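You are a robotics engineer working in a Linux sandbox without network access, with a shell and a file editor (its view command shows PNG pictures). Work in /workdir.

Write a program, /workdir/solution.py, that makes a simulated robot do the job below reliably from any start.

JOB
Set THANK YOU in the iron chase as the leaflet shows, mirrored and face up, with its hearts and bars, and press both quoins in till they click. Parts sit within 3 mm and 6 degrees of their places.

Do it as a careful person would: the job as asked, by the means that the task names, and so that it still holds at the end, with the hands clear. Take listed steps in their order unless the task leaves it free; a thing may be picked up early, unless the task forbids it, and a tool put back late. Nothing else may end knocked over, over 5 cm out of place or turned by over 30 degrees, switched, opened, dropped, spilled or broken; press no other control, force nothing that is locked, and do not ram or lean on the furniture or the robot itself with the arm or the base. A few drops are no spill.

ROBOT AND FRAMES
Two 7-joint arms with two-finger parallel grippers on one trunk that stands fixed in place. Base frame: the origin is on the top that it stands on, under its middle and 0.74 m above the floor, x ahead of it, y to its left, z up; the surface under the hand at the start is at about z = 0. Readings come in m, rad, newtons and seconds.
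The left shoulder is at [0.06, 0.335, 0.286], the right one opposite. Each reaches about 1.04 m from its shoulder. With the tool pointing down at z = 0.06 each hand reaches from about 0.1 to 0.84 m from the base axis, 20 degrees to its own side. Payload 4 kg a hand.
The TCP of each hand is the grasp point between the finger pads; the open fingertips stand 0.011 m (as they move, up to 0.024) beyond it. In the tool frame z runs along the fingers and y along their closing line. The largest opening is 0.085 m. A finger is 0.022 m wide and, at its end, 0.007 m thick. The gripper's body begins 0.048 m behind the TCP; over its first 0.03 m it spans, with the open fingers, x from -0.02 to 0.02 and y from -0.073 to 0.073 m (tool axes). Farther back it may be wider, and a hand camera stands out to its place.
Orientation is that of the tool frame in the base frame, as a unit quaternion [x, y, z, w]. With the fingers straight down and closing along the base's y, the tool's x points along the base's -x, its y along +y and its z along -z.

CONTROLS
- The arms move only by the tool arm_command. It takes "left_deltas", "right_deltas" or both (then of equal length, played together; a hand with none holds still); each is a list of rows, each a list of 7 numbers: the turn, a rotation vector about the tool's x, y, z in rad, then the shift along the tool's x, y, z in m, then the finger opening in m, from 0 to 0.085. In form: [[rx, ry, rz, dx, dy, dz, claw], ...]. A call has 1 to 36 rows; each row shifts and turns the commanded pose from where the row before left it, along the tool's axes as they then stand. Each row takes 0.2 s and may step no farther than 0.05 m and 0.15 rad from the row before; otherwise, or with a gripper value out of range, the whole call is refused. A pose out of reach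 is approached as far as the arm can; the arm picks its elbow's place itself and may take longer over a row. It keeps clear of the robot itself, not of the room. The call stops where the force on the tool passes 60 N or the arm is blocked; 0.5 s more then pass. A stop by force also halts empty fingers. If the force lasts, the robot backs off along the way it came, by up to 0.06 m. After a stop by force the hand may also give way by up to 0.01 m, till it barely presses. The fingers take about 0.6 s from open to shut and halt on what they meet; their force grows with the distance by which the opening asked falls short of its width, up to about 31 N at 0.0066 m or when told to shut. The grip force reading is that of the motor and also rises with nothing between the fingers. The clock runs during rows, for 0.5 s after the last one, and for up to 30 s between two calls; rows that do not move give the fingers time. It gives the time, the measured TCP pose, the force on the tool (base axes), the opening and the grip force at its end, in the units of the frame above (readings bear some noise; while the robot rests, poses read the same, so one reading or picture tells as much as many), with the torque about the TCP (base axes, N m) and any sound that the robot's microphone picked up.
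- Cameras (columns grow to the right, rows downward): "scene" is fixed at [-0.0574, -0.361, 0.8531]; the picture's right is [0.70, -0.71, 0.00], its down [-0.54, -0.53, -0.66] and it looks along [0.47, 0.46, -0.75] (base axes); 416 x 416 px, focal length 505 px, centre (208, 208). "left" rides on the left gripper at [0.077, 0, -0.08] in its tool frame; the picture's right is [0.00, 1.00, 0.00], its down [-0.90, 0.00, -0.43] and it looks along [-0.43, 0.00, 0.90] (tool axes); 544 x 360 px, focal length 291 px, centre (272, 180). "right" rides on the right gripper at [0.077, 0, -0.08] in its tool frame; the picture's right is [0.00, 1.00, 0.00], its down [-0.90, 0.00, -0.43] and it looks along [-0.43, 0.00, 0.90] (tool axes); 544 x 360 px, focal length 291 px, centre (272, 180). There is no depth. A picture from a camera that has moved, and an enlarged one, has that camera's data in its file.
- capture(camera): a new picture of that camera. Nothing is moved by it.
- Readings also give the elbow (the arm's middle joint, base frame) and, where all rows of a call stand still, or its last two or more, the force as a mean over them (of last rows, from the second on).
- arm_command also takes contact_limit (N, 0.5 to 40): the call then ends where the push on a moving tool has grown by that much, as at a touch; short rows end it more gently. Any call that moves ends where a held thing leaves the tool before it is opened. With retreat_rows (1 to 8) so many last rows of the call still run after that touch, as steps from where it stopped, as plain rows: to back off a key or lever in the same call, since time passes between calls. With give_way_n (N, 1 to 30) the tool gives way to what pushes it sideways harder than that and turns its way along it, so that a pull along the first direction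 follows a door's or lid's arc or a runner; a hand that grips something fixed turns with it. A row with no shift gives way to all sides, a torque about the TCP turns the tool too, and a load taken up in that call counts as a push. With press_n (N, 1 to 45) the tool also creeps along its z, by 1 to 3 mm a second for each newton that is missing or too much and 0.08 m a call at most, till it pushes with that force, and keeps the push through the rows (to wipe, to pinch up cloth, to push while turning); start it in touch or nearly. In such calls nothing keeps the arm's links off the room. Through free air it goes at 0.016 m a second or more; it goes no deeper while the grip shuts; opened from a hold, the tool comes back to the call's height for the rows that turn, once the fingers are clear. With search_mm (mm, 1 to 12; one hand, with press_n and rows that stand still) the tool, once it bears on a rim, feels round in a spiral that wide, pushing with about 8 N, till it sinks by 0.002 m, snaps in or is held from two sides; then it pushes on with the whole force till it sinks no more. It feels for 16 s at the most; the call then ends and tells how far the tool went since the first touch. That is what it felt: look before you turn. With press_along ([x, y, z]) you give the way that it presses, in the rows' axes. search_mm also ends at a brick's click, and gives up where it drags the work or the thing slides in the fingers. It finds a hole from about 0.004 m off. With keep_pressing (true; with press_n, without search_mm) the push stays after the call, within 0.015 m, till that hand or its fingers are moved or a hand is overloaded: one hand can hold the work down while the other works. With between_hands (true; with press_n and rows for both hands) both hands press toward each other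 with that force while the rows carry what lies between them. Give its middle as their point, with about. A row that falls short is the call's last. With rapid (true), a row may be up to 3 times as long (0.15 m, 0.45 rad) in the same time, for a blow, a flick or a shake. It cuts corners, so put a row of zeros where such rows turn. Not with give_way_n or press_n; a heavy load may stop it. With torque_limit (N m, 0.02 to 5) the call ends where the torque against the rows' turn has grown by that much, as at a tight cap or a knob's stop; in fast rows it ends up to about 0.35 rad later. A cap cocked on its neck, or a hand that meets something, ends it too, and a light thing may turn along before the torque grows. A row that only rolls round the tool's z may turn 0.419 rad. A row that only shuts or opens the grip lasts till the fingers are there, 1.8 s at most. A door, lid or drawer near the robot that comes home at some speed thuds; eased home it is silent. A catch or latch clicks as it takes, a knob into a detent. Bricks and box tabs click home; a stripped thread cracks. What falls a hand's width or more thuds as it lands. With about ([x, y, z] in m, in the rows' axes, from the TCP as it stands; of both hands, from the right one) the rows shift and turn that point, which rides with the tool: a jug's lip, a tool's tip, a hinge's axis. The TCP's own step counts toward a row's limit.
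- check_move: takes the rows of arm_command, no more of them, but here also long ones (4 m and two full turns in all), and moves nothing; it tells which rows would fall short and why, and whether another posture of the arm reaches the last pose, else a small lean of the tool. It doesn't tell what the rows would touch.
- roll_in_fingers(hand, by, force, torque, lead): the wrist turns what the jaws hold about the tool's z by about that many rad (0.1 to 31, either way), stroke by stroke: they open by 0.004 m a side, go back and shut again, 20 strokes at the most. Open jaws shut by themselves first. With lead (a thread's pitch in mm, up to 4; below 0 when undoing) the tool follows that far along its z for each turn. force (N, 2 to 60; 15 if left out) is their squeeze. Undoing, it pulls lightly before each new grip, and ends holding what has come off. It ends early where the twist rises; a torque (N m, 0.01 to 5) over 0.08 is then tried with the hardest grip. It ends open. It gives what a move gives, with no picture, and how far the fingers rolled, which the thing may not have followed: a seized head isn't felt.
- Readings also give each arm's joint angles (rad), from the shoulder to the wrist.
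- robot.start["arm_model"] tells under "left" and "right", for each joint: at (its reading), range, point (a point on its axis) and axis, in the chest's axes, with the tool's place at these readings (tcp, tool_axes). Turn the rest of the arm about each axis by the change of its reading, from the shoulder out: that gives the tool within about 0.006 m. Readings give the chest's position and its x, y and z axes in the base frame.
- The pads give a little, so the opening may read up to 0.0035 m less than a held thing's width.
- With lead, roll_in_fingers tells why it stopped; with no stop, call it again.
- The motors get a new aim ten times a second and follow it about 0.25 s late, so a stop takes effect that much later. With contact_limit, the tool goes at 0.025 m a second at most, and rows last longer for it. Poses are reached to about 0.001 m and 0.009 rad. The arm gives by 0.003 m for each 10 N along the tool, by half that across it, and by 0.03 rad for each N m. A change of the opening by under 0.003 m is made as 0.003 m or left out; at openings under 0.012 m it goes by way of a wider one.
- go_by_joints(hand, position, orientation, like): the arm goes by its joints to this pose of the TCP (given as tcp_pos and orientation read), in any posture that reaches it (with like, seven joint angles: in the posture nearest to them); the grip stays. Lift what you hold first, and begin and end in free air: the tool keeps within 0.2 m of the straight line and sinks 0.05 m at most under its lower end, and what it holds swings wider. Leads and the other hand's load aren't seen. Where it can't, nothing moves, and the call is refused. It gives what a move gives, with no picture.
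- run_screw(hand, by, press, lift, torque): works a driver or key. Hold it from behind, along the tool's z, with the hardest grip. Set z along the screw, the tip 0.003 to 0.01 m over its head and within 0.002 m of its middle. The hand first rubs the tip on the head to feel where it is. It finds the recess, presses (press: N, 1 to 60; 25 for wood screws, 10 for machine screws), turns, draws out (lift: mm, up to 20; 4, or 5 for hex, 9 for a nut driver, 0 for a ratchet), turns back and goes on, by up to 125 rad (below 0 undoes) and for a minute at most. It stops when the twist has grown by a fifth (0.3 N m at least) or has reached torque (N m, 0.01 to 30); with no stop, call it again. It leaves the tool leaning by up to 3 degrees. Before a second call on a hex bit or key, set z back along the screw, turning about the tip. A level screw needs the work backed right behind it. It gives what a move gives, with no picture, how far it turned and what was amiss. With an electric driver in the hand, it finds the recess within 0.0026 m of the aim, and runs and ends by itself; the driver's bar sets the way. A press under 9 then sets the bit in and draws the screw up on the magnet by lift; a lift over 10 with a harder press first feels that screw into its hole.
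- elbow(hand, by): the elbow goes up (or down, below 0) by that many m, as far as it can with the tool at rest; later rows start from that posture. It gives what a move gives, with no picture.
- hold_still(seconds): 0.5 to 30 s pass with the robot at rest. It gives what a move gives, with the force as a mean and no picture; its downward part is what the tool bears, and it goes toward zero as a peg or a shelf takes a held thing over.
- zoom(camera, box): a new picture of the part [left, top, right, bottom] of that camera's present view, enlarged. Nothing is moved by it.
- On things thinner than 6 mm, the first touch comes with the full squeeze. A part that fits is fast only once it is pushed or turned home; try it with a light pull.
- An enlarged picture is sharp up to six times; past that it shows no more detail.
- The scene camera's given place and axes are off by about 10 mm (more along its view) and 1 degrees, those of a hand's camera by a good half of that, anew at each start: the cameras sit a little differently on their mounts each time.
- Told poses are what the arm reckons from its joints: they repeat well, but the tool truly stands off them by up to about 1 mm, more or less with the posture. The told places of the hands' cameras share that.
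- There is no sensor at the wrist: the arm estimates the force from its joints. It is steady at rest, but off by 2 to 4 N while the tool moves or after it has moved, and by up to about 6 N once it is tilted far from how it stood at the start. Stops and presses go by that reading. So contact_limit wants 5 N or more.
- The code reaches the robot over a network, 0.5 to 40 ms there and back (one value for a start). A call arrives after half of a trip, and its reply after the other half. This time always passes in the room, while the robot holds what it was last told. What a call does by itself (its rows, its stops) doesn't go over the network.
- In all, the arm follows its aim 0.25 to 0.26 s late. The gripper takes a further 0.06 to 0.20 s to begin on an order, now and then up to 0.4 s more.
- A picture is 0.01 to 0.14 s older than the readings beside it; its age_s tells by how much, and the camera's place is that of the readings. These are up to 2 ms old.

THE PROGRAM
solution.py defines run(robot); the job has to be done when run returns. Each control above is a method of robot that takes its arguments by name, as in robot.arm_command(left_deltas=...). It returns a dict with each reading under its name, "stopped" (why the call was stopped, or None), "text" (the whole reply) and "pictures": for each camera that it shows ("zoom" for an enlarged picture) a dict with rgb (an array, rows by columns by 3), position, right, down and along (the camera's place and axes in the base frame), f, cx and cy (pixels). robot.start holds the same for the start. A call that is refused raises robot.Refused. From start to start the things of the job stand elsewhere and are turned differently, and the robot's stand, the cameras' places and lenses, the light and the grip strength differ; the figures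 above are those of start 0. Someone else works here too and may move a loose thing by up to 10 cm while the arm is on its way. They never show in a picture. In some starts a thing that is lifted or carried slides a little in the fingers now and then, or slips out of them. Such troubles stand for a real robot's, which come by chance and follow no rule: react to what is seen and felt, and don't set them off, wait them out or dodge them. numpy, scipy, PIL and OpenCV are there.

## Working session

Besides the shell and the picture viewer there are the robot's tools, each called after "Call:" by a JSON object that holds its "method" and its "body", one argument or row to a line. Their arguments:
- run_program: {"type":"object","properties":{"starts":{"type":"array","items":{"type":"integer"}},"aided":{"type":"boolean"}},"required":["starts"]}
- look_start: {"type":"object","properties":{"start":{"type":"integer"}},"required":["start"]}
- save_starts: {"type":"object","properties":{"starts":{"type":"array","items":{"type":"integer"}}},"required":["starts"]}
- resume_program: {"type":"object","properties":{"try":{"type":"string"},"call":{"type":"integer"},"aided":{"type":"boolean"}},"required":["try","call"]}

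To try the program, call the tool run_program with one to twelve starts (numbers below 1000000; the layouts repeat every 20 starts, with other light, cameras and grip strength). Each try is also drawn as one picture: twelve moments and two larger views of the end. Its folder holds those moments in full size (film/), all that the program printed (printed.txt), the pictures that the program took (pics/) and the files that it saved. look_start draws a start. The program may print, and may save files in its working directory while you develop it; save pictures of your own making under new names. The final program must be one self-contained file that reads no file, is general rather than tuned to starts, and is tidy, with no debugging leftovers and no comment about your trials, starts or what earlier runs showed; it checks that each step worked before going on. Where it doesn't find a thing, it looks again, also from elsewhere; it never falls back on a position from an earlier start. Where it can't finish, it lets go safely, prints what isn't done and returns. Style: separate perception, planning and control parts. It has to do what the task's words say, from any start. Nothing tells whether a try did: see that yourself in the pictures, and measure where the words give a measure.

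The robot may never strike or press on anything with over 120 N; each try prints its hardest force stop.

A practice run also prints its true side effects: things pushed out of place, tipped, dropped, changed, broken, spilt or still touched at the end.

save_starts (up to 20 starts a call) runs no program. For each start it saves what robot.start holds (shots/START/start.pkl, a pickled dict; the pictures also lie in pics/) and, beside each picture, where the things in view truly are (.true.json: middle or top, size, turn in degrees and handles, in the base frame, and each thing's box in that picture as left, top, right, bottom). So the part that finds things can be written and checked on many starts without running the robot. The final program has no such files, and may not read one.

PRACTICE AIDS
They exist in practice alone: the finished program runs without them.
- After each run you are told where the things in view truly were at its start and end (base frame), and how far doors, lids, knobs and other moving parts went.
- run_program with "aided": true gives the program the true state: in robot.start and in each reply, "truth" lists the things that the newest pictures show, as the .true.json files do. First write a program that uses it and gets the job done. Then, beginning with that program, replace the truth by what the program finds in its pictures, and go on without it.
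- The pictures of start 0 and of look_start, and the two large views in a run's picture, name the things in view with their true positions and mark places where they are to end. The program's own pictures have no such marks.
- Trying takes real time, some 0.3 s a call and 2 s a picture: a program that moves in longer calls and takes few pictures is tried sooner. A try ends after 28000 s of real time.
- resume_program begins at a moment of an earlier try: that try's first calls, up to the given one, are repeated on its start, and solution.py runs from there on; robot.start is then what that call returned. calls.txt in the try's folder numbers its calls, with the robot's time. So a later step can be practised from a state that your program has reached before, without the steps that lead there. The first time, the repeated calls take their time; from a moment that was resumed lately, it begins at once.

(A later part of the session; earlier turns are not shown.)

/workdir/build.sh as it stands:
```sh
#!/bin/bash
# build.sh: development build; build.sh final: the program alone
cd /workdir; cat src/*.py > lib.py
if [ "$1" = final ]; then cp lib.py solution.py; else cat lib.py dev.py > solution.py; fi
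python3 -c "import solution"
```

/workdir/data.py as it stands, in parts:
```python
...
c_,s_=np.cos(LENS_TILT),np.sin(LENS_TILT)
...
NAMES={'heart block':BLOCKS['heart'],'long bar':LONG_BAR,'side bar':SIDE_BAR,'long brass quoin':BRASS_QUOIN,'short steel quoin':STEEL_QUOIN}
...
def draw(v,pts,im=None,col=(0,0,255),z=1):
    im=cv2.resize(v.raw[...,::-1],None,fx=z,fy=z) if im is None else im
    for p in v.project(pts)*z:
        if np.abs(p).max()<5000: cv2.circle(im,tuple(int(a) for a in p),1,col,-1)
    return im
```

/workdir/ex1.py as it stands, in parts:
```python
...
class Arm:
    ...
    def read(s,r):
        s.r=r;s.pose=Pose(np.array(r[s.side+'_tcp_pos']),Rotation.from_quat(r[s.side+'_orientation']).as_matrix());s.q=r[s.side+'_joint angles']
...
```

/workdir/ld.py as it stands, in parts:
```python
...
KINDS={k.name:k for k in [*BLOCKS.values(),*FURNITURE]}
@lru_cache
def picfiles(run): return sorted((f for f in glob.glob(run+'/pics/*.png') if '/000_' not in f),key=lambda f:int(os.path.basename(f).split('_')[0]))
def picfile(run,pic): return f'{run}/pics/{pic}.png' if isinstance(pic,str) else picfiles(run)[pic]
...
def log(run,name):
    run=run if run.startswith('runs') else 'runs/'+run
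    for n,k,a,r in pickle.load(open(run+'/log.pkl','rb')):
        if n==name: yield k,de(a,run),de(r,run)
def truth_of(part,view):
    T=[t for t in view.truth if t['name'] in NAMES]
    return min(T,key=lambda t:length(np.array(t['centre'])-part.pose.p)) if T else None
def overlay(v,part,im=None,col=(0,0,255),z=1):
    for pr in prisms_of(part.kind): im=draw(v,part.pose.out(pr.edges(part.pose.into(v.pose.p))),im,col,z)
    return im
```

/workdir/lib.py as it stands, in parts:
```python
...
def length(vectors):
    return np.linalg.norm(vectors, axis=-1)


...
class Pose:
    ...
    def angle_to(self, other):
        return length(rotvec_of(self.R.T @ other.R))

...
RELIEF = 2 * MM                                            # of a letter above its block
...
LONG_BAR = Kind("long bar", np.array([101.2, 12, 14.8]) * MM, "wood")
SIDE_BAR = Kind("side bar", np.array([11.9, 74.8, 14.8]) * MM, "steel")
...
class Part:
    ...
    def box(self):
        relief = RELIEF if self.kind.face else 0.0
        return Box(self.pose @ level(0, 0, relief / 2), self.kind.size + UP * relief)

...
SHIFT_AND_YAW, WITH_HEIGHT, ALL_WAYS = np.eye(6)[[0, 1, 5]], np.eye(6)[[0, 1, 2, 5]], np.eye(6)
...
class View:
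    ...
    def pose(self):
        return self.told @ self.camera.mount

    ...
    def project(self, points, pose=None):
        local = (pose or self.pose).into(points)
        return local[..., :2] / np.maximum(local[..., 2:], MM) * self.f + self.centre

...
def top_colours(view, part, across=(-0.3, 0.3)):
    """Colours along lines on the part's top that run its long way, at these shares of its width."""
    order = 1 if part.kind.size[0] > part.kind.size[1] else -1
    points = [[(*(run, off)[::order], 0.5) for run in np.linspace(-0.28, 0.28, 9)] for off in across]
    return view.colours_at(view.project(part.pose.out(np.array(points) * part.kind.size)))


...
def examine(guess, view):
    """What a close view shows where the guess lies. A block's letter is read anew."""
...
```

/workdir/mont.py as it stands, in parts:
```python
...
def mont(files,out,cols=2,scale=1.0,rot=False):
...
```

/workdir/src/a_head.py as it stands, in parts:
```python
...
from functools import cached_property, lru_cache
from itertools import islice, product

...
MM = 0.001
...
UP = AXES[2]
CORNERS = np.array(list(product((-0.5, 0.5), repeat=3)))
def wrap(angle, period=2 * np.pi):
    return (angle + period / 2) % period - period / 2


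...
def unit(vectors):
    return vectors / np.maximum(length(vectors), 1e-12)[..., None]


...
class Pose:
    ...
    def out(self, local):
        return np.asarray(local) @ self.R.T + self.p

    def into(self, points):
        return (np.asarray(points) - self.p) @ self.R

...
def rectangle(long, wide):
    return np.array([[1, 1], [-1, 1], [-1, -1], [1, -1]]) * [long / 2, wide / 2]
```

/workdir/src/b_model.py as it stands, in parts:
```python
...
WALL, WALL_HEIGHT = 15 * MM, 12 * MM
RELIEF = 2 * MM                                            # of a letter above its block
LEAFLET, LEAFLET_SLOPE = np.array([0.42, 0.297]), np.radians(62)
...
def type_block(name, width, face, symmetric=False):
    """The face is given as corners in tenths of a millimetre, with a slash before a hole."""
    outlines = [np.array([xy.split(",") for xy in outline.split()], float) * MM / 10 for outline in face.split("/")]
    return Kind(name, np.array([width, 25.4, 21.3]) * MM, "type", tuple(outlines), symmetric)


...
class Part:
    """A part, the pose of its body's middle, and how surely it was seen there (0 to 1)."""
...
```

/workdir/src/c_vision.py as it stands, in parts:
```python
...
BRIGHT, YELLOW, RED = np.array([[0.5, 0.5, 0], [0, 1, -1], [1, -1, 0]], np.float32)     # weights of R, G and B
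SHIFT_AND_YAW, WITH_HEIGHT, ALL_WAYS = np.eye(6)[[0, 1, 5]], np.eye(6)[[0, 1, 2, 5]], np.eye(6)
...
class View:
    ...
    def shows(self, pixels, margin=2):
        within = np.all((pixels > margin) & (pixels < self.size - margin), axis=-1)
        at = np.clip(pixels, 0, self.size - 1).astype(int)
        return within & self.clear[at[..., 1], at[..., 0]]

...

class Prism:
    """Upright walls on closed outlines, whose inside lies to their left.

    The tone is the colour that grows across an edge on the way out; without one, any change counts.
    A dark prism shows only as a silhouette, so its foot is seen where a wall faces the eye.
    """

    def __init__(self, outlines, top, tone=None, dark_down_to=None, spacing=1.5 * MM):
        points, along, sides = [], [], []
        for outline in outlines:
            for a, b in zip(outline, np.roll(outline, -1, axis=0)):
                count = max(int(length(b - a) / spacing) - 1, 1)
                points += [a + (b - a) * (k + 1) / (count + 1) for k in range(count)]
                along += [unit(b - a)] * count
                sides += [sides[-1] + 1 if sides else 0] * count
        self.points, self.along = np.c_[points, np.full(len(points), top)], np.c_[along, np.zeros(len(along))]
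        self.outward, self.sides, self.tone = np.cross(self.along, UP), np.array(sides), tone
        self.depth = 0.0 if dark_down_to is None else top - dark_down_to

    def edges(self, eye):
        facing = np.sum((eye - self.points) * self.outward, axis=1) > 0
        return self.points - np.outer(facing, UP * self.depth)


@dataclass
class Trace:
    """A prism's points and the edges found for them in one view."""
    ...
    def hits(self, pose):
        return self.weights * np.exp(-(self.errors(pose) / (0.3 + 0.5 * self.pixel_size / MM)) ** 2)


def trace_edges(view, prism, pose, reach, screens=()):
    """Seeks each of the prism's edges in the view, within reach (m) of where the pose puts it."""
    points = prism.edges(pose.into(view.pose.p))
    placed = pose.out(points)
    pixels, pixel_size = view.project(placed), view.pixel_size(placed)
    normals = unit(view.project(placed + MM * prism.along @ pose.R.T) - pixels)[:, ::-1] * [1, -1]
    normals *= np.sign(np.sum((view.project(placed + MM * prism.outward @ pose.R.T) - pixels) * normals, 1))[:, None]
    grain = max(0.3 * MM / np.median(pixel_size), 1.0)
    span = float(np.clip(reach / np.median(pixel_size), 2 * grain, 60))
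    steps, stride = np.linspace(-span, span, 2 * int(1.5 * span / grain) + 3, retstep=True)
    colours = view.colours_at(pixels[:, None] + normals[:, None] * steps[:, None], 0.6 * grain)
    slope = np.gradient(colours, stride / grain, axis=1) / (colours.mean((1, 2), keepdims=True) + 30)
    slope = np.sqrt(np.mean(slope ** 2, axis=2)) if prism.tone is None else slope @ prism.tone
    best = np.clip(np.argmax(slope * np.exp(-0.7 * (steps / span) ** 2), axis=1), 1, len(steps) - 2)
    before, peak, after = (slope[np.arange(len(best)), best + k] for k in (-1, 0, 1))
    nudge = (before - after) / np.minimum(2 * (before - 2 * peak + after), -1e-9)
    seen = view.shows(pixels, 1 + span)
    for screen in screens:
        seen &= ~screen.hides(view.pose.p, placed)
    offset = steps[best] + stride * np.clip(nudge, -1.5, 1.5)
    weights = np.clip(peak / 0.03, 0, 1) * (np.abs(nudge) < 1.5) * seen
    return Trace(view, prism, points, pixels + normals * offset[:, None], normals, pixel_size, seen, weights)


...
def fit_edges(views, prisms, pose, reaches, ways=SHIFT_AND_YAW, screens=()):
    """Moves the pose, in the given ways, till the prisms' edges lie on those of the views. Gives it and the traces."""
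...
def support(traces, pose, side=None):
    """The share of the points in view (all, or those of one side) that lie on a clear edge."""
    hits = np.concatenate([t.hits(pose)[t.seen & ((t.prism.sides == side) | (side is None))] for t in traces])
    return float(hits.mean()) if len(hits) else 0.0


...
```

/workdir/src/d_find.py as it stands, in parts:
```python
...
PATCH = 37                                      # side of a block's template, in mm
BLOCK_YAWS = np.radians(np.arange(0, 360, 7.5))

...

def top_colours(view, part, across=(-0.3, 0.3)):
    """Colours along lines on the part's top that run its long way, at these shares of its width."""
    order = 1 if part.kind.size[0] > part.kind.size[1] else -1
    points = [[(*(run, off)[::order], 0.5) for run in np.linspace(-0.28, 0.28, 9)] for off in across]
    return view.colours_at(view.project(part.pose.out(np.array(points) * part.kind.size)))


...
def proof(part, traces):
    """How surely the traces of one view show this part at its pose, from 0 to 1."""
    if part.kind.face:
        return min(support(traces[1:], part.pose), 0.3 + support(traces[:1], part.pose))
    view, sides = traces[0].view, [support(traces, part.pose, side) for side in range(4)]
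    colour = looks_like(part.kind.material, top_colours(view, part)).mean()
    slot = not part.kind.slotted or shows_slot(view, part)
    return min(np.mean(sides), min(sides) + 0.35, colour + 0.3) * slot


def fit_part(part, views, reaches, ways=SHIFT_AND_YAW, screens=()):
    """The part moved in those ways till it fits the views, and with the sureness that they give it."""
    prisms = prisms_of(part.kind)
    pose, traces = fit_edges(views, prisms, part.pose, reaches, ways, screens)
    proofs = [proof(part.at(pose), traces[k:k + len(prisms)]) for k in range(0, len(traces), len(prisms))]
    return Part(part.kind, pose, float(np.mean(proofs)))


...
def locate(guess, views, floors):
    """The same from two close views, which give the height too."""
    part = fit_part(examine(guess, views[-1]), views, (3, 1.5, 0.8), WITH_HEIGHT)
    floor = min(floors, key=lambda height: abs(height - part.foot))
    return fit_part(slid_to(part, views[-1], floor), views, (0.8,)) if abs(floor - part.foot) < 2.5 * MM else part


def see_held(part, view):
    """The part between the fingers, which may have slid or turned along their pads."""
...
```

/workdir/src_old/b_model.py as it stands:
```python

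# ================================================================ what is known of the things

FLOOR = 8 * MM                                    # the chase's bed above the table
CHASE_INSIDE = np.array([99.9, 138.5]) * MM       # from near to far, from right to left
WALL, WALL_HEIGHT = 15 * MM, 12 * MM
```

View /workdir/v/m.png

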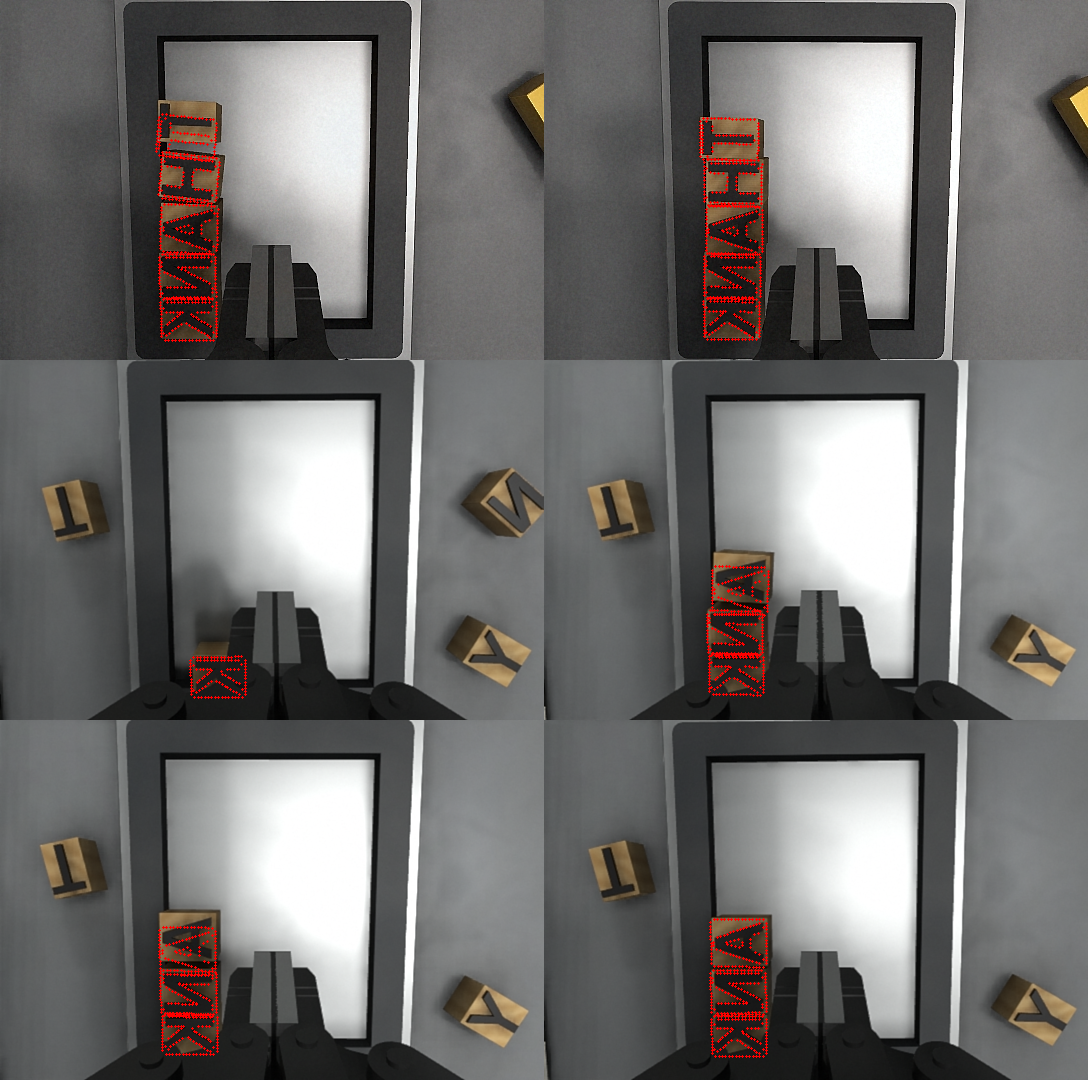

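```bash
cd /workdir && cat > s2.py <<'E'
from ld import *
ims=[]
for k,a,r in log('018_start3','locate'):
    if r.kind is LONG_BAR: ims+=[overlay(v,r) for v in a[1]]
seen=set()
for run in ('018_start3','018_start0','018_start6'):
  for k,a,r in log(run,'examine'):
    t=truth_of(r,a[1])
    if not r.kind.face and t and length(t['centre']-r.pose.p)<.02 and (run,t['name']) not in seen and NAMES[t['name']] is r.kind:
        seen.add((run,t['name']));ims.append(a[1].raw[...,::-1]);print(run,k,t['name'],round(r.sure,2))
mont(ims[:12],'v/m.png',3,0.75)
E
python3 s2.py
```

```text
018_start3 53 long brass quoin 0.76
018_start3 54 short steel quoin 0.86
018_start3 59 long bar 0.37
018_start3 63 side bar 0.92
018_start0 54 short steel quoin 0.92
018_start0 55 long brass quoin 0.71
018_start0 65 long bar 0.85
018_start0 70 side bar 0.98
018_start6 54 long brass quoin 0.92
018_start6 55 short steel quoin 0.69
018_start6 61 long bar 0.81
018_start6 66 side bar 0.96
```

View /workdir/v/m.png

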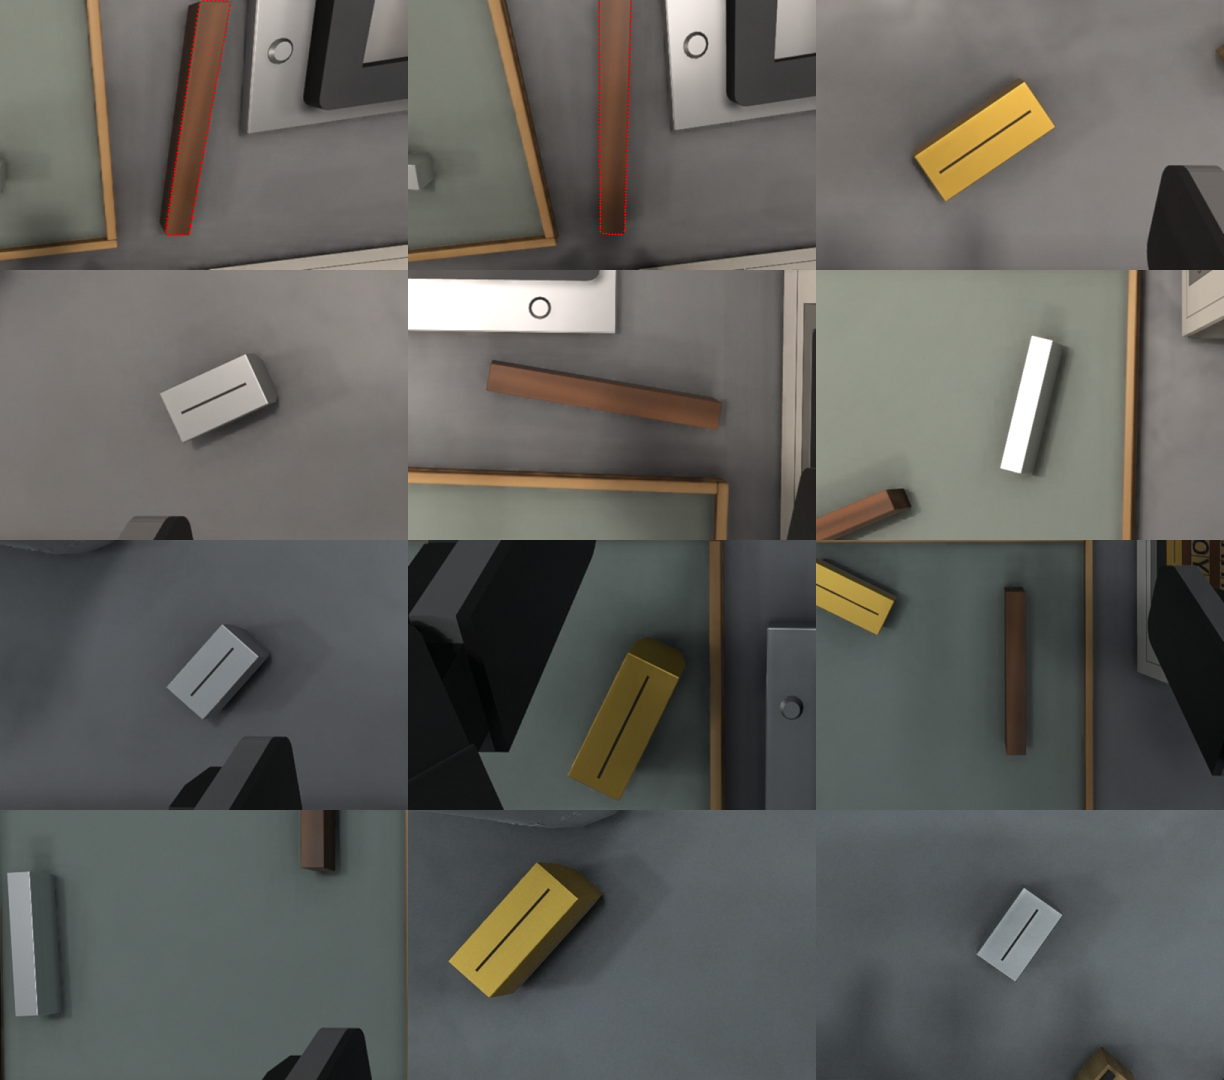

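```bash
cd /workdir && cp -r src src_v1 && python3 - <<'E'
p='src/c_vision.py';s=open(p).read()
a=s.index('class Prism:');b=s.index('@dataclass\nclass Trace')
s=s[:a]+'''class Edges:
    """Points on a thing's edges, each with its edge's number and direction and the way out across it.

    The tone is the colour that grows across an edge on the way out; without one, any change counts.
    """

    def __init__(self, segments, tone, spacing=1.5 * MM):
        rows = [(start + (end - start) * share, unit(end - start), outward, side)
                for side, (start, end, outward) in enumerate(segments)
                for share in np.linspace(0, 1, max(int(length(end - start) / spacing), 2) + 1)[1:-1]]
        self.points, self.along, self.outward, self.sides = map(np.array, zip(*rows))
        self.tone = tone

    def seen_from(self, eye):
        """Where the points lie for an eye at this place (in the thing's axes), and which of them it sees."""
        return self.points, np.ones(len(self.points), bool)


class Prism(Edges):
    """Upright walls on closed outlines, whose inside lies to their left.

    A dark prism shows only as a silhouette, so its foot is seen where a wall faces the eye.
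    """

    def __init__(self, outlines, top, tone, dark_down_to=None, spacing=1.5 * MM):
        rims = [np.c_[outline, np.full(len(outline), top)] for outline in outlines]
        super().__init__([(a, b, np.cross(unit(b - a), UP)) for rim in rims for a, b in zip(rim, np.roll(rim, -1, axis=0))],
                         tone, spacing)
        self.top, self.depth = top, 0.0 if dark_down_to is None else top - dark_down_to

    def seen_from(self, eye):
        facing = np.sum((eye - self.points) * self.outward, axis=1) > 0
        return self.points - np.outer(facing, UP * self.depth), np.full(len(facing), eye[2] > self.top)


'''+s[b:]
s=s.replace("    points = prism.edges(pose.into(view.pose.p))\n","    points, seen = prism.seen_from(pose.into(view.pose.p))\n")
s=s.replace("    seen = view.shows(pixels, 1 + span)\n","    seen = seen & view.shows(pixels, 1 + span)\n")
open(p,'w').write(s)

p='src/d_find.py';s=open(p).read()
a=s.index('@lru_cache\ndef prisms_of');b=s.index('def top_colours')
s=s[:a]+'''class Letter(Prism):
    """A block's raised letter, as far as it stands out against the bare wood round it."""
    CELL, MARGIN = 0.1 * MM, 0.5 * MM

    def __init__(self, kind):
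        super().__init__(kind.face, kind.size[2] / 2 + RELIEF, YELLOW, dark_down_to=kind.size[2] / 2)
        self.half = kind.size / 2
        corners = [np.round((outline + self.half[:2]) / self.CELL).astype(np.int32) for outline in kind.face]
        self.ink = cv2.fillPoly(np.zeros(np.round(kind.size[1::-1] / self.CELL).astype(int), np.uint8), corners, 1)

    def hides(self, eye, points):
        hidden = np.zeros(len(points), bool)
        for height in np.linspace(self.half[2], self.top, 5):
            share = (height - points[:, 2:]) / (eye[2] - points[:, 2:])
            cells = (points + share * (eye - points) + self.half)[:, 1::-1] / self.CELL
            hidden |= (ndimage.map_coordinates(self.ink, cells.T, order=0) > 0) & (share[:, 0] > -1e-6)
        return hidden

    def seen_from(self, eye):
        points, seen = super().seen_from(eye)
        behind = eye + (points - eye) * (self.half[2] - eye[2]) / (points[:, 2:] - eye[2]) + self.MARGIN * self.outward
        on_wood = np.all(np.abs(behind[:, :2]) < self.half[:2], axis=1)
        return points, seen & on_wood & ~self.hides(eye, behind)


class Silhouette(Edges):
    """The edges of a box where a side that faces the eye meets one that doesn't."""

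    def __init__(self, size, tone, letter=None):
        super().__init__([(a * size, b * size, unit(a + b)) for a, b in combinations(CORNERS, 2) if length(a - b) == 1], tone)
        self.letter = letter

    def seen_from(self, eye):
        seen = np.sum((eye - self.points) * self.outward > 0, axis=1) == 1
        if self.letter:
            seen &= ~self.letter.hides(eye, self.points - Letter.MARGIN * self.outward * [1, 1, 0])
        return self.points, seen


@lru_cache
def prisms_of(kind):
    """The edges by which a part is known: wood by its outline and its letter, metal by its shining top."""
    if kind.face:
        letter = Letter(kind)
        return Silhouette(kind.size, -YELLOW, letter), letter
    if kind.material == "wood":
        return (Silhouette(kind.size, -RED),)
    return (Prism([rectangle(*kind.size[:2])], kind.size[2] / 2, -BRIGHT),)


'''+s[b:]
s=s.replace("view, sides = traces[0].view, [support(traces, part.pose, side) for side in range(4)]","view, sides = traces[0].view, traces[0].prism.sides[traces[0].seen]\n    sides = [support(traces, part.pose, side) for side in set(sides) if np.sum(sides == side) > 3] or [0]")
open(p,'w').write(s)
p='src/a_head.py';s=open(p).read()
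s=s.replace("from itertools import islice, product","from itertools import combinations, islice, product")
open(p,'w').write(s)
p='ld.py';s=open(p).read()
s=s.replace("im=draw(v,part.pose.out(pr.edges(part.pose.into(v.pose.p))),im,col,z)","P,m=pr.seen_from(part.pose.into(v.pose.p));im=draw(v,part.pose.out(P[m]),im,col,z)")
s+='''
def err(part,view):
    t=truth_of(part,view)
    if not t: return np.full(4,99.)
    k=NAMES[t['name']]
    return np.r_[(part.box.pose.p-t['centre'])*1e3,np.degrees(wrap(part.pose.yaw-np.radians(t['yaw']+(90 if k is SIDE_BAR else 0)),np.pi if k.symmetric else 2*np.pi))]
'''
open(p,'w').write(s)
E
./build.sh; cat > s3.py <<'E'
from ld import *
import sys
ims=[]
for run in sys.argv[1:]:
  for k,a,r in log(run,'locate'):
    n=locate(*a)
    w=fit_part(n,a[1],(1.5,.8),WITH_HEIGHT)
    _,tr=fit_edges(a[1],prisms_of(n.kind),n.pose,(.8,))
    print(run,k,n.kind.name,f'{r.sure:.2f}->{n.sure:.2f}',err(n,a[1][-1]),'dz %.2f'%((w.foot-n.foot)*1e3),np.array([support([t],n.pose) for t in tr]))
    ims.append(overlay(a[1][-1],n,z=1))
mont(ims[1:18:3],'v/m.png',2)
E
python3 s3.py 018_start0 018_start3 018_start6
```

```text
018_start0 120 K 0.62->0.62 [-0.1  -0.76 -0.35 -0.63] dz -1.41 [0.63 0.65 0.76 0.59]
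018_start0 150 N 0.69->0.89 [-0.09 -0.88 -0.35 -0.45] dz 0.26 [0.57 0.86 0.84 0.92]
018_start0 160 N 0.66->0.87 [-0.19 -1.05 -0.35  0.25] dz -0.83 [0.73 0.83 0.86 0.9 ]
018_start0 170 N 0.49->0.70 [-0.17 -0.78 -0.35  0.17] dz -0.90 [0.72 0.53 0.87 0.9 ]
018_start0 184 N 0.54->0.68 [-0.3  -0.65 -0.35  0.45] dz -0.25 [0.72 0.91 0.95 0.46]
018_start3 122 K 0.77->0.83 [-1.97 -0.39 -0.35  0.13] dz -0.49 [0.67 0.82 0.79 0.83]
018_start3 164 N 0.72->0.80 [-2.26 -0.29 -0.35  0.05] dz -0.84 [0.63 0.71 0.95 0.86]
018_start3 195 A 0.69->0.71 [-1.45 -0.65 -0.35 -0.16] dz -0.89 [0.7  0.73 0.83 0.74]
018_start3 225 H 0.72->0.74 [-1.52 -0.51 -0.35 -0.67] dz -0.34 [0.82 0.64 0.91 0.82]
018_start3 255 T 0.72->0.73 [-2.18 -0.07 -0.35  0.26] dz -0.59 [0.72 0.65 0.85 0.8 ]
018_start3 305 T 0.79->0.84 [-1.97 -0.2  -0.35  0.36] dz -0.68 [0.56 0.88 0.81 0.81]
018_start3 590 long bar 0.35->0.82 [-1.61  0.15 -0.6  -0.04] dz 0.47 [0.8  0.95]
018_start6 121 K 0.74->0.79 [-0.91  0.77 -0.35  0.01] dz -0.33 [0.7  0.8  0.83 0.78]
018_start6 157 N 0.79->0.84 [-0.57  1.23 -0.35 -0.21] dz -0.09 [0.71 0.81 0.89 0.88]
018_start6 187 A 0.66->0.76 [-1.11  0.88 -0.35  0.65] dz 0.15 [0.83 0.85 0.87 0.68]
018_start6 199 E 0.06->0.06 [ -7.15 -84.74  -0.35  64.36] dz -0.01 [0.04 0.05 0.05 0.06]
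018_start6 211 A 0.56->0.59 [-1.71  1.44 -0.35  0.24] dz -0.25 [0.77 0.37 0.89 0.79]
018_start6 251 A 0.76->0.78 [-0.69  0.97 -0.35 -0.53] dz -0.22 [0.75 0.67 0.85 0.88]
```

```bash
cd /workdir && cat > s4.py <<'E'
from ld import *
import sys
ims=[]
for run,ks in (('018_start0',(120,170)),('018_start3',(255,)),('018_start6',(211,))):
  for k,a,r in log(run,'locate'):
    if k not in ks: continue
    n=locate(*a)
    for v in a[1]:
        m=fit_part(n,[v],(1.5,.8,.8))
        w=fit_part(m,[v],(1.5,.8,.8),ALL_WAYS)
        print(k,n.kind.name,'%.2f %.2f %.2f'%(n.sure,m.sure,w.sure),(m.pose.p-n.pose.p)*1e3,(w.pose.p-n.pose.p)*1e3,'tilt %.1f'%np.degrees(w.pose.tilt))
        im=overlay(v,m,z=2);c=(v.project(m.pose.p)*2).astype(int);c=np.clip(c,250,[838,470])
        ims.append(im[c[1]-250:c[1]+250,c[0]-250:c[0]+250])
mont(ims,'v/m.png',4,.8)
E
python3 s4.py
```

```text
120 K 0.62 0.73 0.70 [-0.02  0.28  0.  ] [-1.1   0.2  -2.38] tilt 0.6
120 K 0.62 0.82 0.83 [ 0.12 -0.25  0.  ] [-0.35  0.19 -1.63] tilt 0.5
170 N 0.70 0.81 0.84 [-0.13 -0.34  0.  ] [-0.14  1.18 -1.94] tilt 0.4
170 N 0.70 0.91 0.92 [-0.02  0.17  0.  ] [-0.14  0.37 -0.18] tilt 0.8
255 T 0.73 0.65 0.60 [-0.1   0.19  0.  ] [-1.1   0.48 -1.81] tilt 0.7
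255 T 0.73 0.87 0.83 [ 0.06 -0.11  0.  ] [-0.25  0.32 -1.02] tilt 0.7
211 A 0.59 0.65 0.62 [-0.24 -0.11  0.  ] [-0.76 -0.74 -1.66] tilt 0.3
211 A 0.59 0.86 0.84 [0.16 0.06 0.  ] [-0.12  0.01 -0.69] tilt 0.1
```

View /workdir/v/m.png

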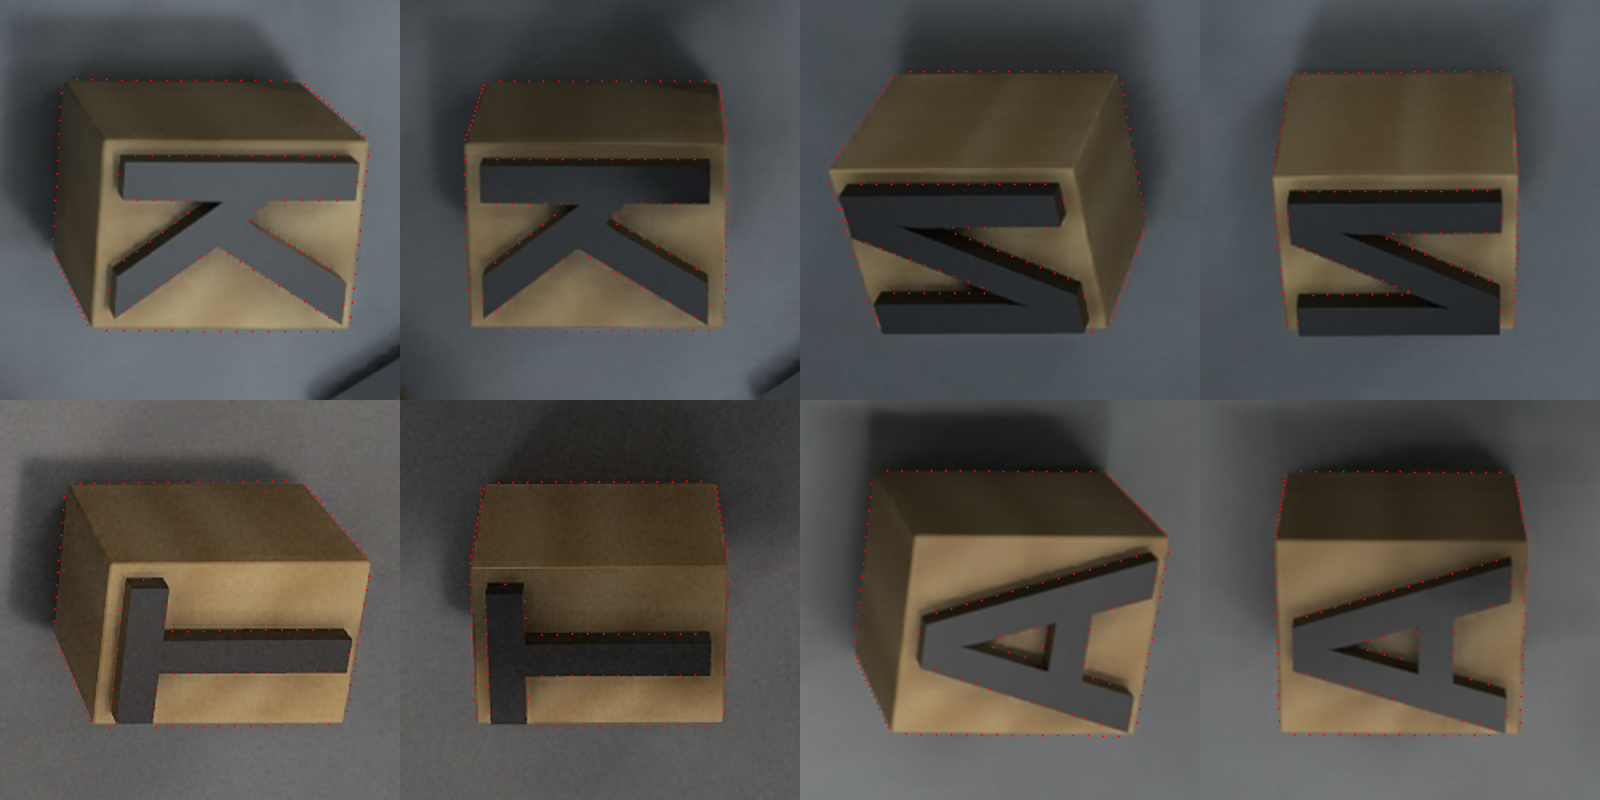

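```bash
cd /workdir && cat > s5.py <<'E'
from ld import *
import lib
L=[(r,a) for run in ('018_start0','018_start3','018_start6') for k,a,r in log(run,'locate') if r.sure>.4]
for relief in (1.4,1.7,2.0):
  for bev in (0,.3,.6):
   for dh in (0,.4):
    lib.RELIEF=relief*MM
    def pr(kind):
        k=replace(kind,size=kind.size+UP*dh*MM);l=Letter(k);return Silhouette(k.size-bev*MM,-YELLOW,l),l
    S=[];Z=[]
    for r,a in L:
        P=pr(r.kind)
        for v in a[1]:
            pose,tr=fit_edges([v],P,r.pose,(1.5,.8,.8),WITH_HEIGHT);S.append([support([t],pose) for t in tr]);Z.append(pose.p[2]-r.pose.p[2])
    print(relief,bev,dh,np.mean(S,0).round(3),'dz %.2f %.2f'%(np.mean(Z)*1e3,np.std(Z)*1e3))
E
python3 s5.py
```

```text
1.4 0 0 [0.9  0.62] dz -1.30 0.63
1.4 0 0.4 [0.87 0.61] dz -1.66 0.76
1.4 0.3 0 [0.93 0.68] dz 0.63 0.49
1.4 0.3 0.4 [0.91 0.66] dz 0.24 0.57
1.4 0.6 0 [0.96 0.7 ] dz 2.52 0.54
1.4 0.6 0.4 [0.94 0.69] dz 2.10 0.56
1.7 0 0 [0.93 0.73] dz -1.36 0.55
1.7 0 0.4 [0.89 0.72] dz -1.76 0.65
1.7 0.3 0 [0.95 0.77] dz 0.52 0.42
1.7 0.3 0.4 [0.92 0.77] dz 0.08 0.50
1.7 0.6 0 [0.96 0.78] dz 2.37 0.51
1.7 0.6 0.4 [0.93 0.77] dz 1.91 0.56
2.0 0 0 [0.94 0.82] dz -1.46 0.54
2.0 0 0.4 [0.9  0.81] dz -1.88 0.64
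2.0 0.3 0 [0.95 0.85] dz 0.35 0.44
2.0 0.3 0.4 [0.91 0.84] dz -0.08 0.54
2.0 0.6 0 [0.95 0.83] dz 2.21 0.52
2.0 0.6 0.4 [0.91 0.82] dz 1.76 0.58
```

```bash
cd /workdir && sed -i 's/for relief in (1.4,1.7,2.0)/for relief in (2.0,2.2,2.4,2.6)/; s/for bev in (0,.3,.6)/for bev in (.25,)/; s/for dh in (0,.4)/for dh in (-.3,0,.3)/' s5.py && python3 s5.py
```

```text
2.0 0.25 -0.3 [0.97 0.85] dz 0.41 0.42
2.0 0.25 0 [0.95 0.84] dz 0.05 0.45
2.0 0.25 0.3 [0.92 0.84] dz -0.29 0.52
2.2 0.25 -0.3 [0.96 0.88] dz 0.32 0.40
2.2 0.25 0 [0.95 0.88] dz -0.06 0.44
2.2 0.25 0.3 [0.91 0.87] dz -0.38 0.51
2.4 0.25 -0.3 [0.96 0.89] dz 0.20 0.42
2.4 0.25 0 [0.94 0.88] dz -0.17 0.46
2.4 0.25 0.3 [0.9  0.88] dz -0.47 0.54
2.6 0.25 -0.3 [0.96 0.87] dz 0.10 0.43
2.6 0.25 0 [0.93 0.86] dz -0.26 0.47
2.6 0.25 0.3 [0.89 0.86] dz -0.55 0.56
```

```bash
cd /workdir && sed -i 's/^RELIEF = 2 \* MM  /RELIEF = 2.3 * MM/; s/25.4, 21.3\]) \* MM, "type"/25.4, 21.1]) * MM, "type"/' src/b_model.py && sed -i 's/return Silhouette(kind.size, -YELLOW, letter), letter/return Silhouette(kind.size - BEVEL, -YELLOW, letter), letter/; s/return (Silhouette(kind.size, -RED),)/return (Silhouette(kind.size - BEVEL, -RED),)/; s/^BLOCK_YAWS = /BEVEL = 0.25 * MM                               # by which worn edges make a part look smaller\nBLOCK_YAWS = /' src/d_find.py && sed -i 's|self.errors(pose) / (0.3 + 0.5 \* self.pixel_size / MM)|self.errors(pose) / (0.45 + 0.4 * self.pixel_size / MM)|' src/c_vision.py && ./build.sh && cat > s6.py <<'E'
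from ld import *
import sys
ims=[]
for run in sys.argv[1:]:
  for k,a,r in log(run,'see_held'):
    p,v=a;p=Part(KINDS[p.kind.name],p.pose);n=see_held(p,v)
    t=truth_of(p,v)
    print(run,k,n.kind.name,f'{r.sure:.2f}->{n.sure:.2f}','moved',(n.pose.p-p.pose.p)@v.tool.R*1e3,'%.1f'%np.degrees(n.pose.angle_to(p.pose)),'true moved',(t['centre']-p.box.pose.p)@v.tool.R*1e3,t['tilt'])
    ims.append(overlay(v,n))
mont(ims[:12],'v/m.png',3,.8)
E
python3 s6.py 018_start0 018_start3 018_start6
```

```text
018_start0 128 K 0.75->0.91 moved [-0.23 -1.42  0.66] 0.2 true moved [-1.68 -1.45  0.1 ] 0
018_start3 130 K 0.70->0.94 moved [-1.55  1.4   0.35] 0.0 true moved [-1.84 -0.24  0.3 ] 0
018_start3 172 N 0.49->0.94 moved [-0.93 -1.08  0.56] 0.6 true moved [0.08 0.56 0.7 ] 1
018_start3 203 A 0.68->0.91 moved [1.38 1.02 0.06] 0.5 true moved [ 0.86 -0.9  -0.2 ] 0
018_start3 233 H 0.55->0.93 moved [-0.58 -1.73  1.13] 0.6 true moved [-0.28 -0.34 -0.1 ] 0
018_start3 263 T 0.71->0.89 moved [0.63 0.19 0.59] 0.1 true moved [ 1.04 -1.71  0.4 ] 0
018_start3 313 T 0.69->0.91 moved [-0.57  1.51  3.08] 0.3 true moved [-1.31 -0.78  2.6 ] 0
018_start6 129 K 0.59->0.86 moved [-1.08  1.62  0.31] 0.2 true moved [ 0.43  0.34 -0.2 ] 0
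018_start6 165 N 0.42->0.87 moved [-0.62  1.22 -0.03] 0.3 true moved [-0.08  0.29  0.3 ] 0
018_start6 219 A 0.66->0.92 moved [ 0.35 -0.66 -0.85] 0.1 true moved [ 1.33 -0.7  -0.5 ] 0
018_start6 259 A 0.68->0.95 moved [ 0.11  1.31 -0.5 ] 0.1 true moved [1.12 0.3  0.29] 0
```

```bash
cd /workdir && cat > s7.py <<'E'
from ld import *
import sys
T={};F=[]
for run in sys.argv[1:]:
  for k,a,r in log(run,'examine'):
    n=examine(*a);e=err(n,a[1]);t=truth_of(n,a[1])
    ok=length(e[:2])<7 and abs(e[3])<8 and NAMES[t['name']] is n.kind
    if ok: T.setdefault(n.kind.name,[]).append(round(n.sure,2))
    elif n.sure>.4: F.append((run[4:],k,n.kind.name,round(n.sure,2),(n.pose.p[:2]*1e3).round(),t['name'] if length(e[:2])<15 else '',e.round() if length(e[:2])<15 else ''))
for k in sorted(T): print(k,sorted(T[k]))
for f in sorted(F,key=lambda f:-f[3])[:25]: print(*f)
E
python3 s7.py 018_start0 018_start3 018_start6
```

```text
A [0.8, 0.87, 0.88, 0.92]
E [0.94, 0.98]
H [0.66, 0.85, 0.97, 0.97]
K [0.85, 0.85, 0.92]
N [0.86, 0.86, 0.89, 0.92, 0.92, 0.93]
O [0.68, 0.7, 0.7, 0.76, 0.78, 0.85, 0.88, 0.89, 0.9, 0.9, 0.91]
R [0.94, 0.95, 0.97]
S [0.87, 0.88, 0.88]
T [0.63, 0.9, 0.91, 0.93]
U [0.9, 0.9, 0.9, 0.9]
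Y [0.93, 0.93, 0.96]
brass quoin [0.8, 0.83, 0.89, 0.95, 0.97]
heart [0.7, 0.72, 0.77, 0.8, 0.82, 0.82, 0.85, 0.86, 0.86, 0.86, 0.87, 0.9, 0.9, 0.9, 0.95]
long bar [0.37, 0.37, 0.37, 0.38, 0.38, 0.38, 0.38, 0.38, 0.39, 0.39, 0.39, 0.39, 0.39, 0.4, 0.4, 0.42, 0.42, 0.43, 0.43, 0.43, 0.45, 0.45, 0.47, 0.5, 0.5, 0.51, 0.53, 0.6, 0.65, 0.67]
side bar [0.95, 0.97, 0.99]
steel quoin [0.78, 0.8, 0.91, 0.92, 0.95]
start6 92 E 0.86 [456. 242.]  
start6 98 S 0.84 [316. 322.]  
start3 648 side bar 0.68 [319.  45.]  
start3 83 side bar 0.66 [286.  17.]  
start3 465 side bar 0.65 [319.  44.]  
start3 84 side bar 0.63 [287.  40.]  
start3 116 side bar 0.62 [274. 607.]  
start3 551 side bar 0.62 [319.  44.]  
start3 341 side bar 0.61 [406. -75.]  
start3 381 side bar 0.61 [319.  45.]  
start3 387 side bar 0.61 [ 383. -107.]  
start3 655 side bar 0.6 [405. -75.]  
start3 91 side bar 0.59 [315.  48.]  
start3 622 side bar 0.59 [266. 543.]  
start3 641 side bar 0.59 [307.  49.]  
start3 335 side bar 0.58 [ 338. -123.]  
start3 530 side bar 0.58 [280. 689.]  
start3 627 side bar 0.58 [280. 689.]  
start3 605 side bar 0.57 [ 339. -123.]  
start3 358 side bar 0.56 [281. 689.]  
start3 444 side bar 0.56 [281. 689.]  
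start3 530 side bar 0.56 [263. 689.]  
start3 621 side bar 0.56 [277. 543.]  
start3 627 side bar 0.56 [263. 689.]  
start3 336 side bar 0.54 [310.  46.]  
```

```bash
cd /workdir && cat > s8.py <<'E'
from ld import *
import sys
ims=[]
for run in sys.argv[1:]:
  c=0
  for k,a,r in log(run,'examine'):
    if r.kind is not LONG_BAR: continue
    v=a[1];n=examine(*a);e=err(n,v)
    if length(e[:2])>7: continue
    c+=1
    if c>4: break
    _,tr=fit_edges([v],prisms_of(n.kind),n.pose,(.8,));s=tr[0].prism.sides[tr[0].seen]
    col=top_colours(v,n);m=col.mean(-1)+15
    print(run,k,round(n.sure,2),e,{int(i):round(support(tr,n.pose,i),2) for i in set(s)},'y %.2f r %.2f'%((col@YELLOW/m).mean(),(col@RED/m).mean()),col.mean((0,1)),v.camera.white)
    ims.append(overlay(v,n))
mont(ims[:6],'v/m.png',2)
E
python3 s8.py 018_start0 018_start3 018_start6
```

```text
018_start0 65 0.45 [ 0.46 -3.24 -3.1  -0.23] {3: 0.89, 4: 0.97, 5: 0.9, 6: 0.11, 8: 0.94, 9: 0.36} y 0.18 r 0.32 [63.55 43.99 32.87] [0.96 1.   1.03]
018_start0 66 0.38 [ 1.26 -1.29  1.9   0.25] {1: 0.82, 2: 0.79, 5: 0.95, 7: 0.93, 8: 0.13, 10: 0.09} y 0.20 r 0.35 [106.33  74.03  55.2 ] [0.96 1.   1.03]
018_start0 85 0.39 [-0.82 -1.07  1.9   0.46] {3: 0.07, 4: 0.96, 5: 0.26, 6: 0.79, 8: 0.93, 9: 0.28} y 0.18 r 0.33 [112.45  79.75  61.38] [0.93 1.01 1.06]
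018_start3 59 0.6 [-1.26 -0.09  1.9  -0.02] {0: 0.49, 2: 0.59, 3: 0.11, 7: 0.99, 8: 0.57, 10: 1.0} y 0.19 r 0.32 [102.99  73.55  56.31] [1.04 1.   0.97]
018_start3 64 0.42 [ 0.12 -0.78  1.9  -0.03] {0: 0.13, 1: 0.28, 4: 0.98, 6: 0.97, 10: 0.97, 11: 0.86} y 0.16 r 0.29 [106.99  78.87  63.24] [1.04 1.   0.97]
018_start3 68 0.45 [-1.47 -1.44 -3.1  -0.23] {3: 0.28, 4: 0.99, 5: 0.59, 6: 0.55, 8: 0.94, 9: 0.98} y 0.19 r 0.33 [120.09  85.05  64.67] [1.04 1.   0.97]
018_start3 69 0.39 [-1.11 -1.32  1.9  -0.06] {3: 0.09, 4: 0.97, 5: 0.09, 6: 0.95, 8: 0.82, 9: 0.89} y 0.22 r 0.37 [93.77 63.5  45.03] [1.04 1.   0.97]
018_start6 61 0.67 [-2.08 -0.35 -3.1  -0.48] {3: 0.7, 4: 0.92, 5: 0.39, 6: 0.83, 8: 0.69, 9: 0.54} y 0.19 r 0.34 [97.99 68.22 51.18] [0.95 1.01 1.03]
018_start6 73 0.47 [-2.05  1.3   1.9  -0.02] {1: 0.72, 2: 0.64, 5: 0.75, 7: 0.82, 8: 0.25, 10: 0.04} y 0.14 r 0.27 [90.97 67.62 55.41] [0.95 1.01 1.03]
018_start6 77 0.65 [-2.88  1.22  1.9  -0.22] {3: 0.86, 4: 0.96, 5: 0.75, 6: 0.91, 8: 0.3, 9: 0.36} y 0.21 r 0.35 [70.55 47.38 33.38] [0.95 1.01 1.03]
```

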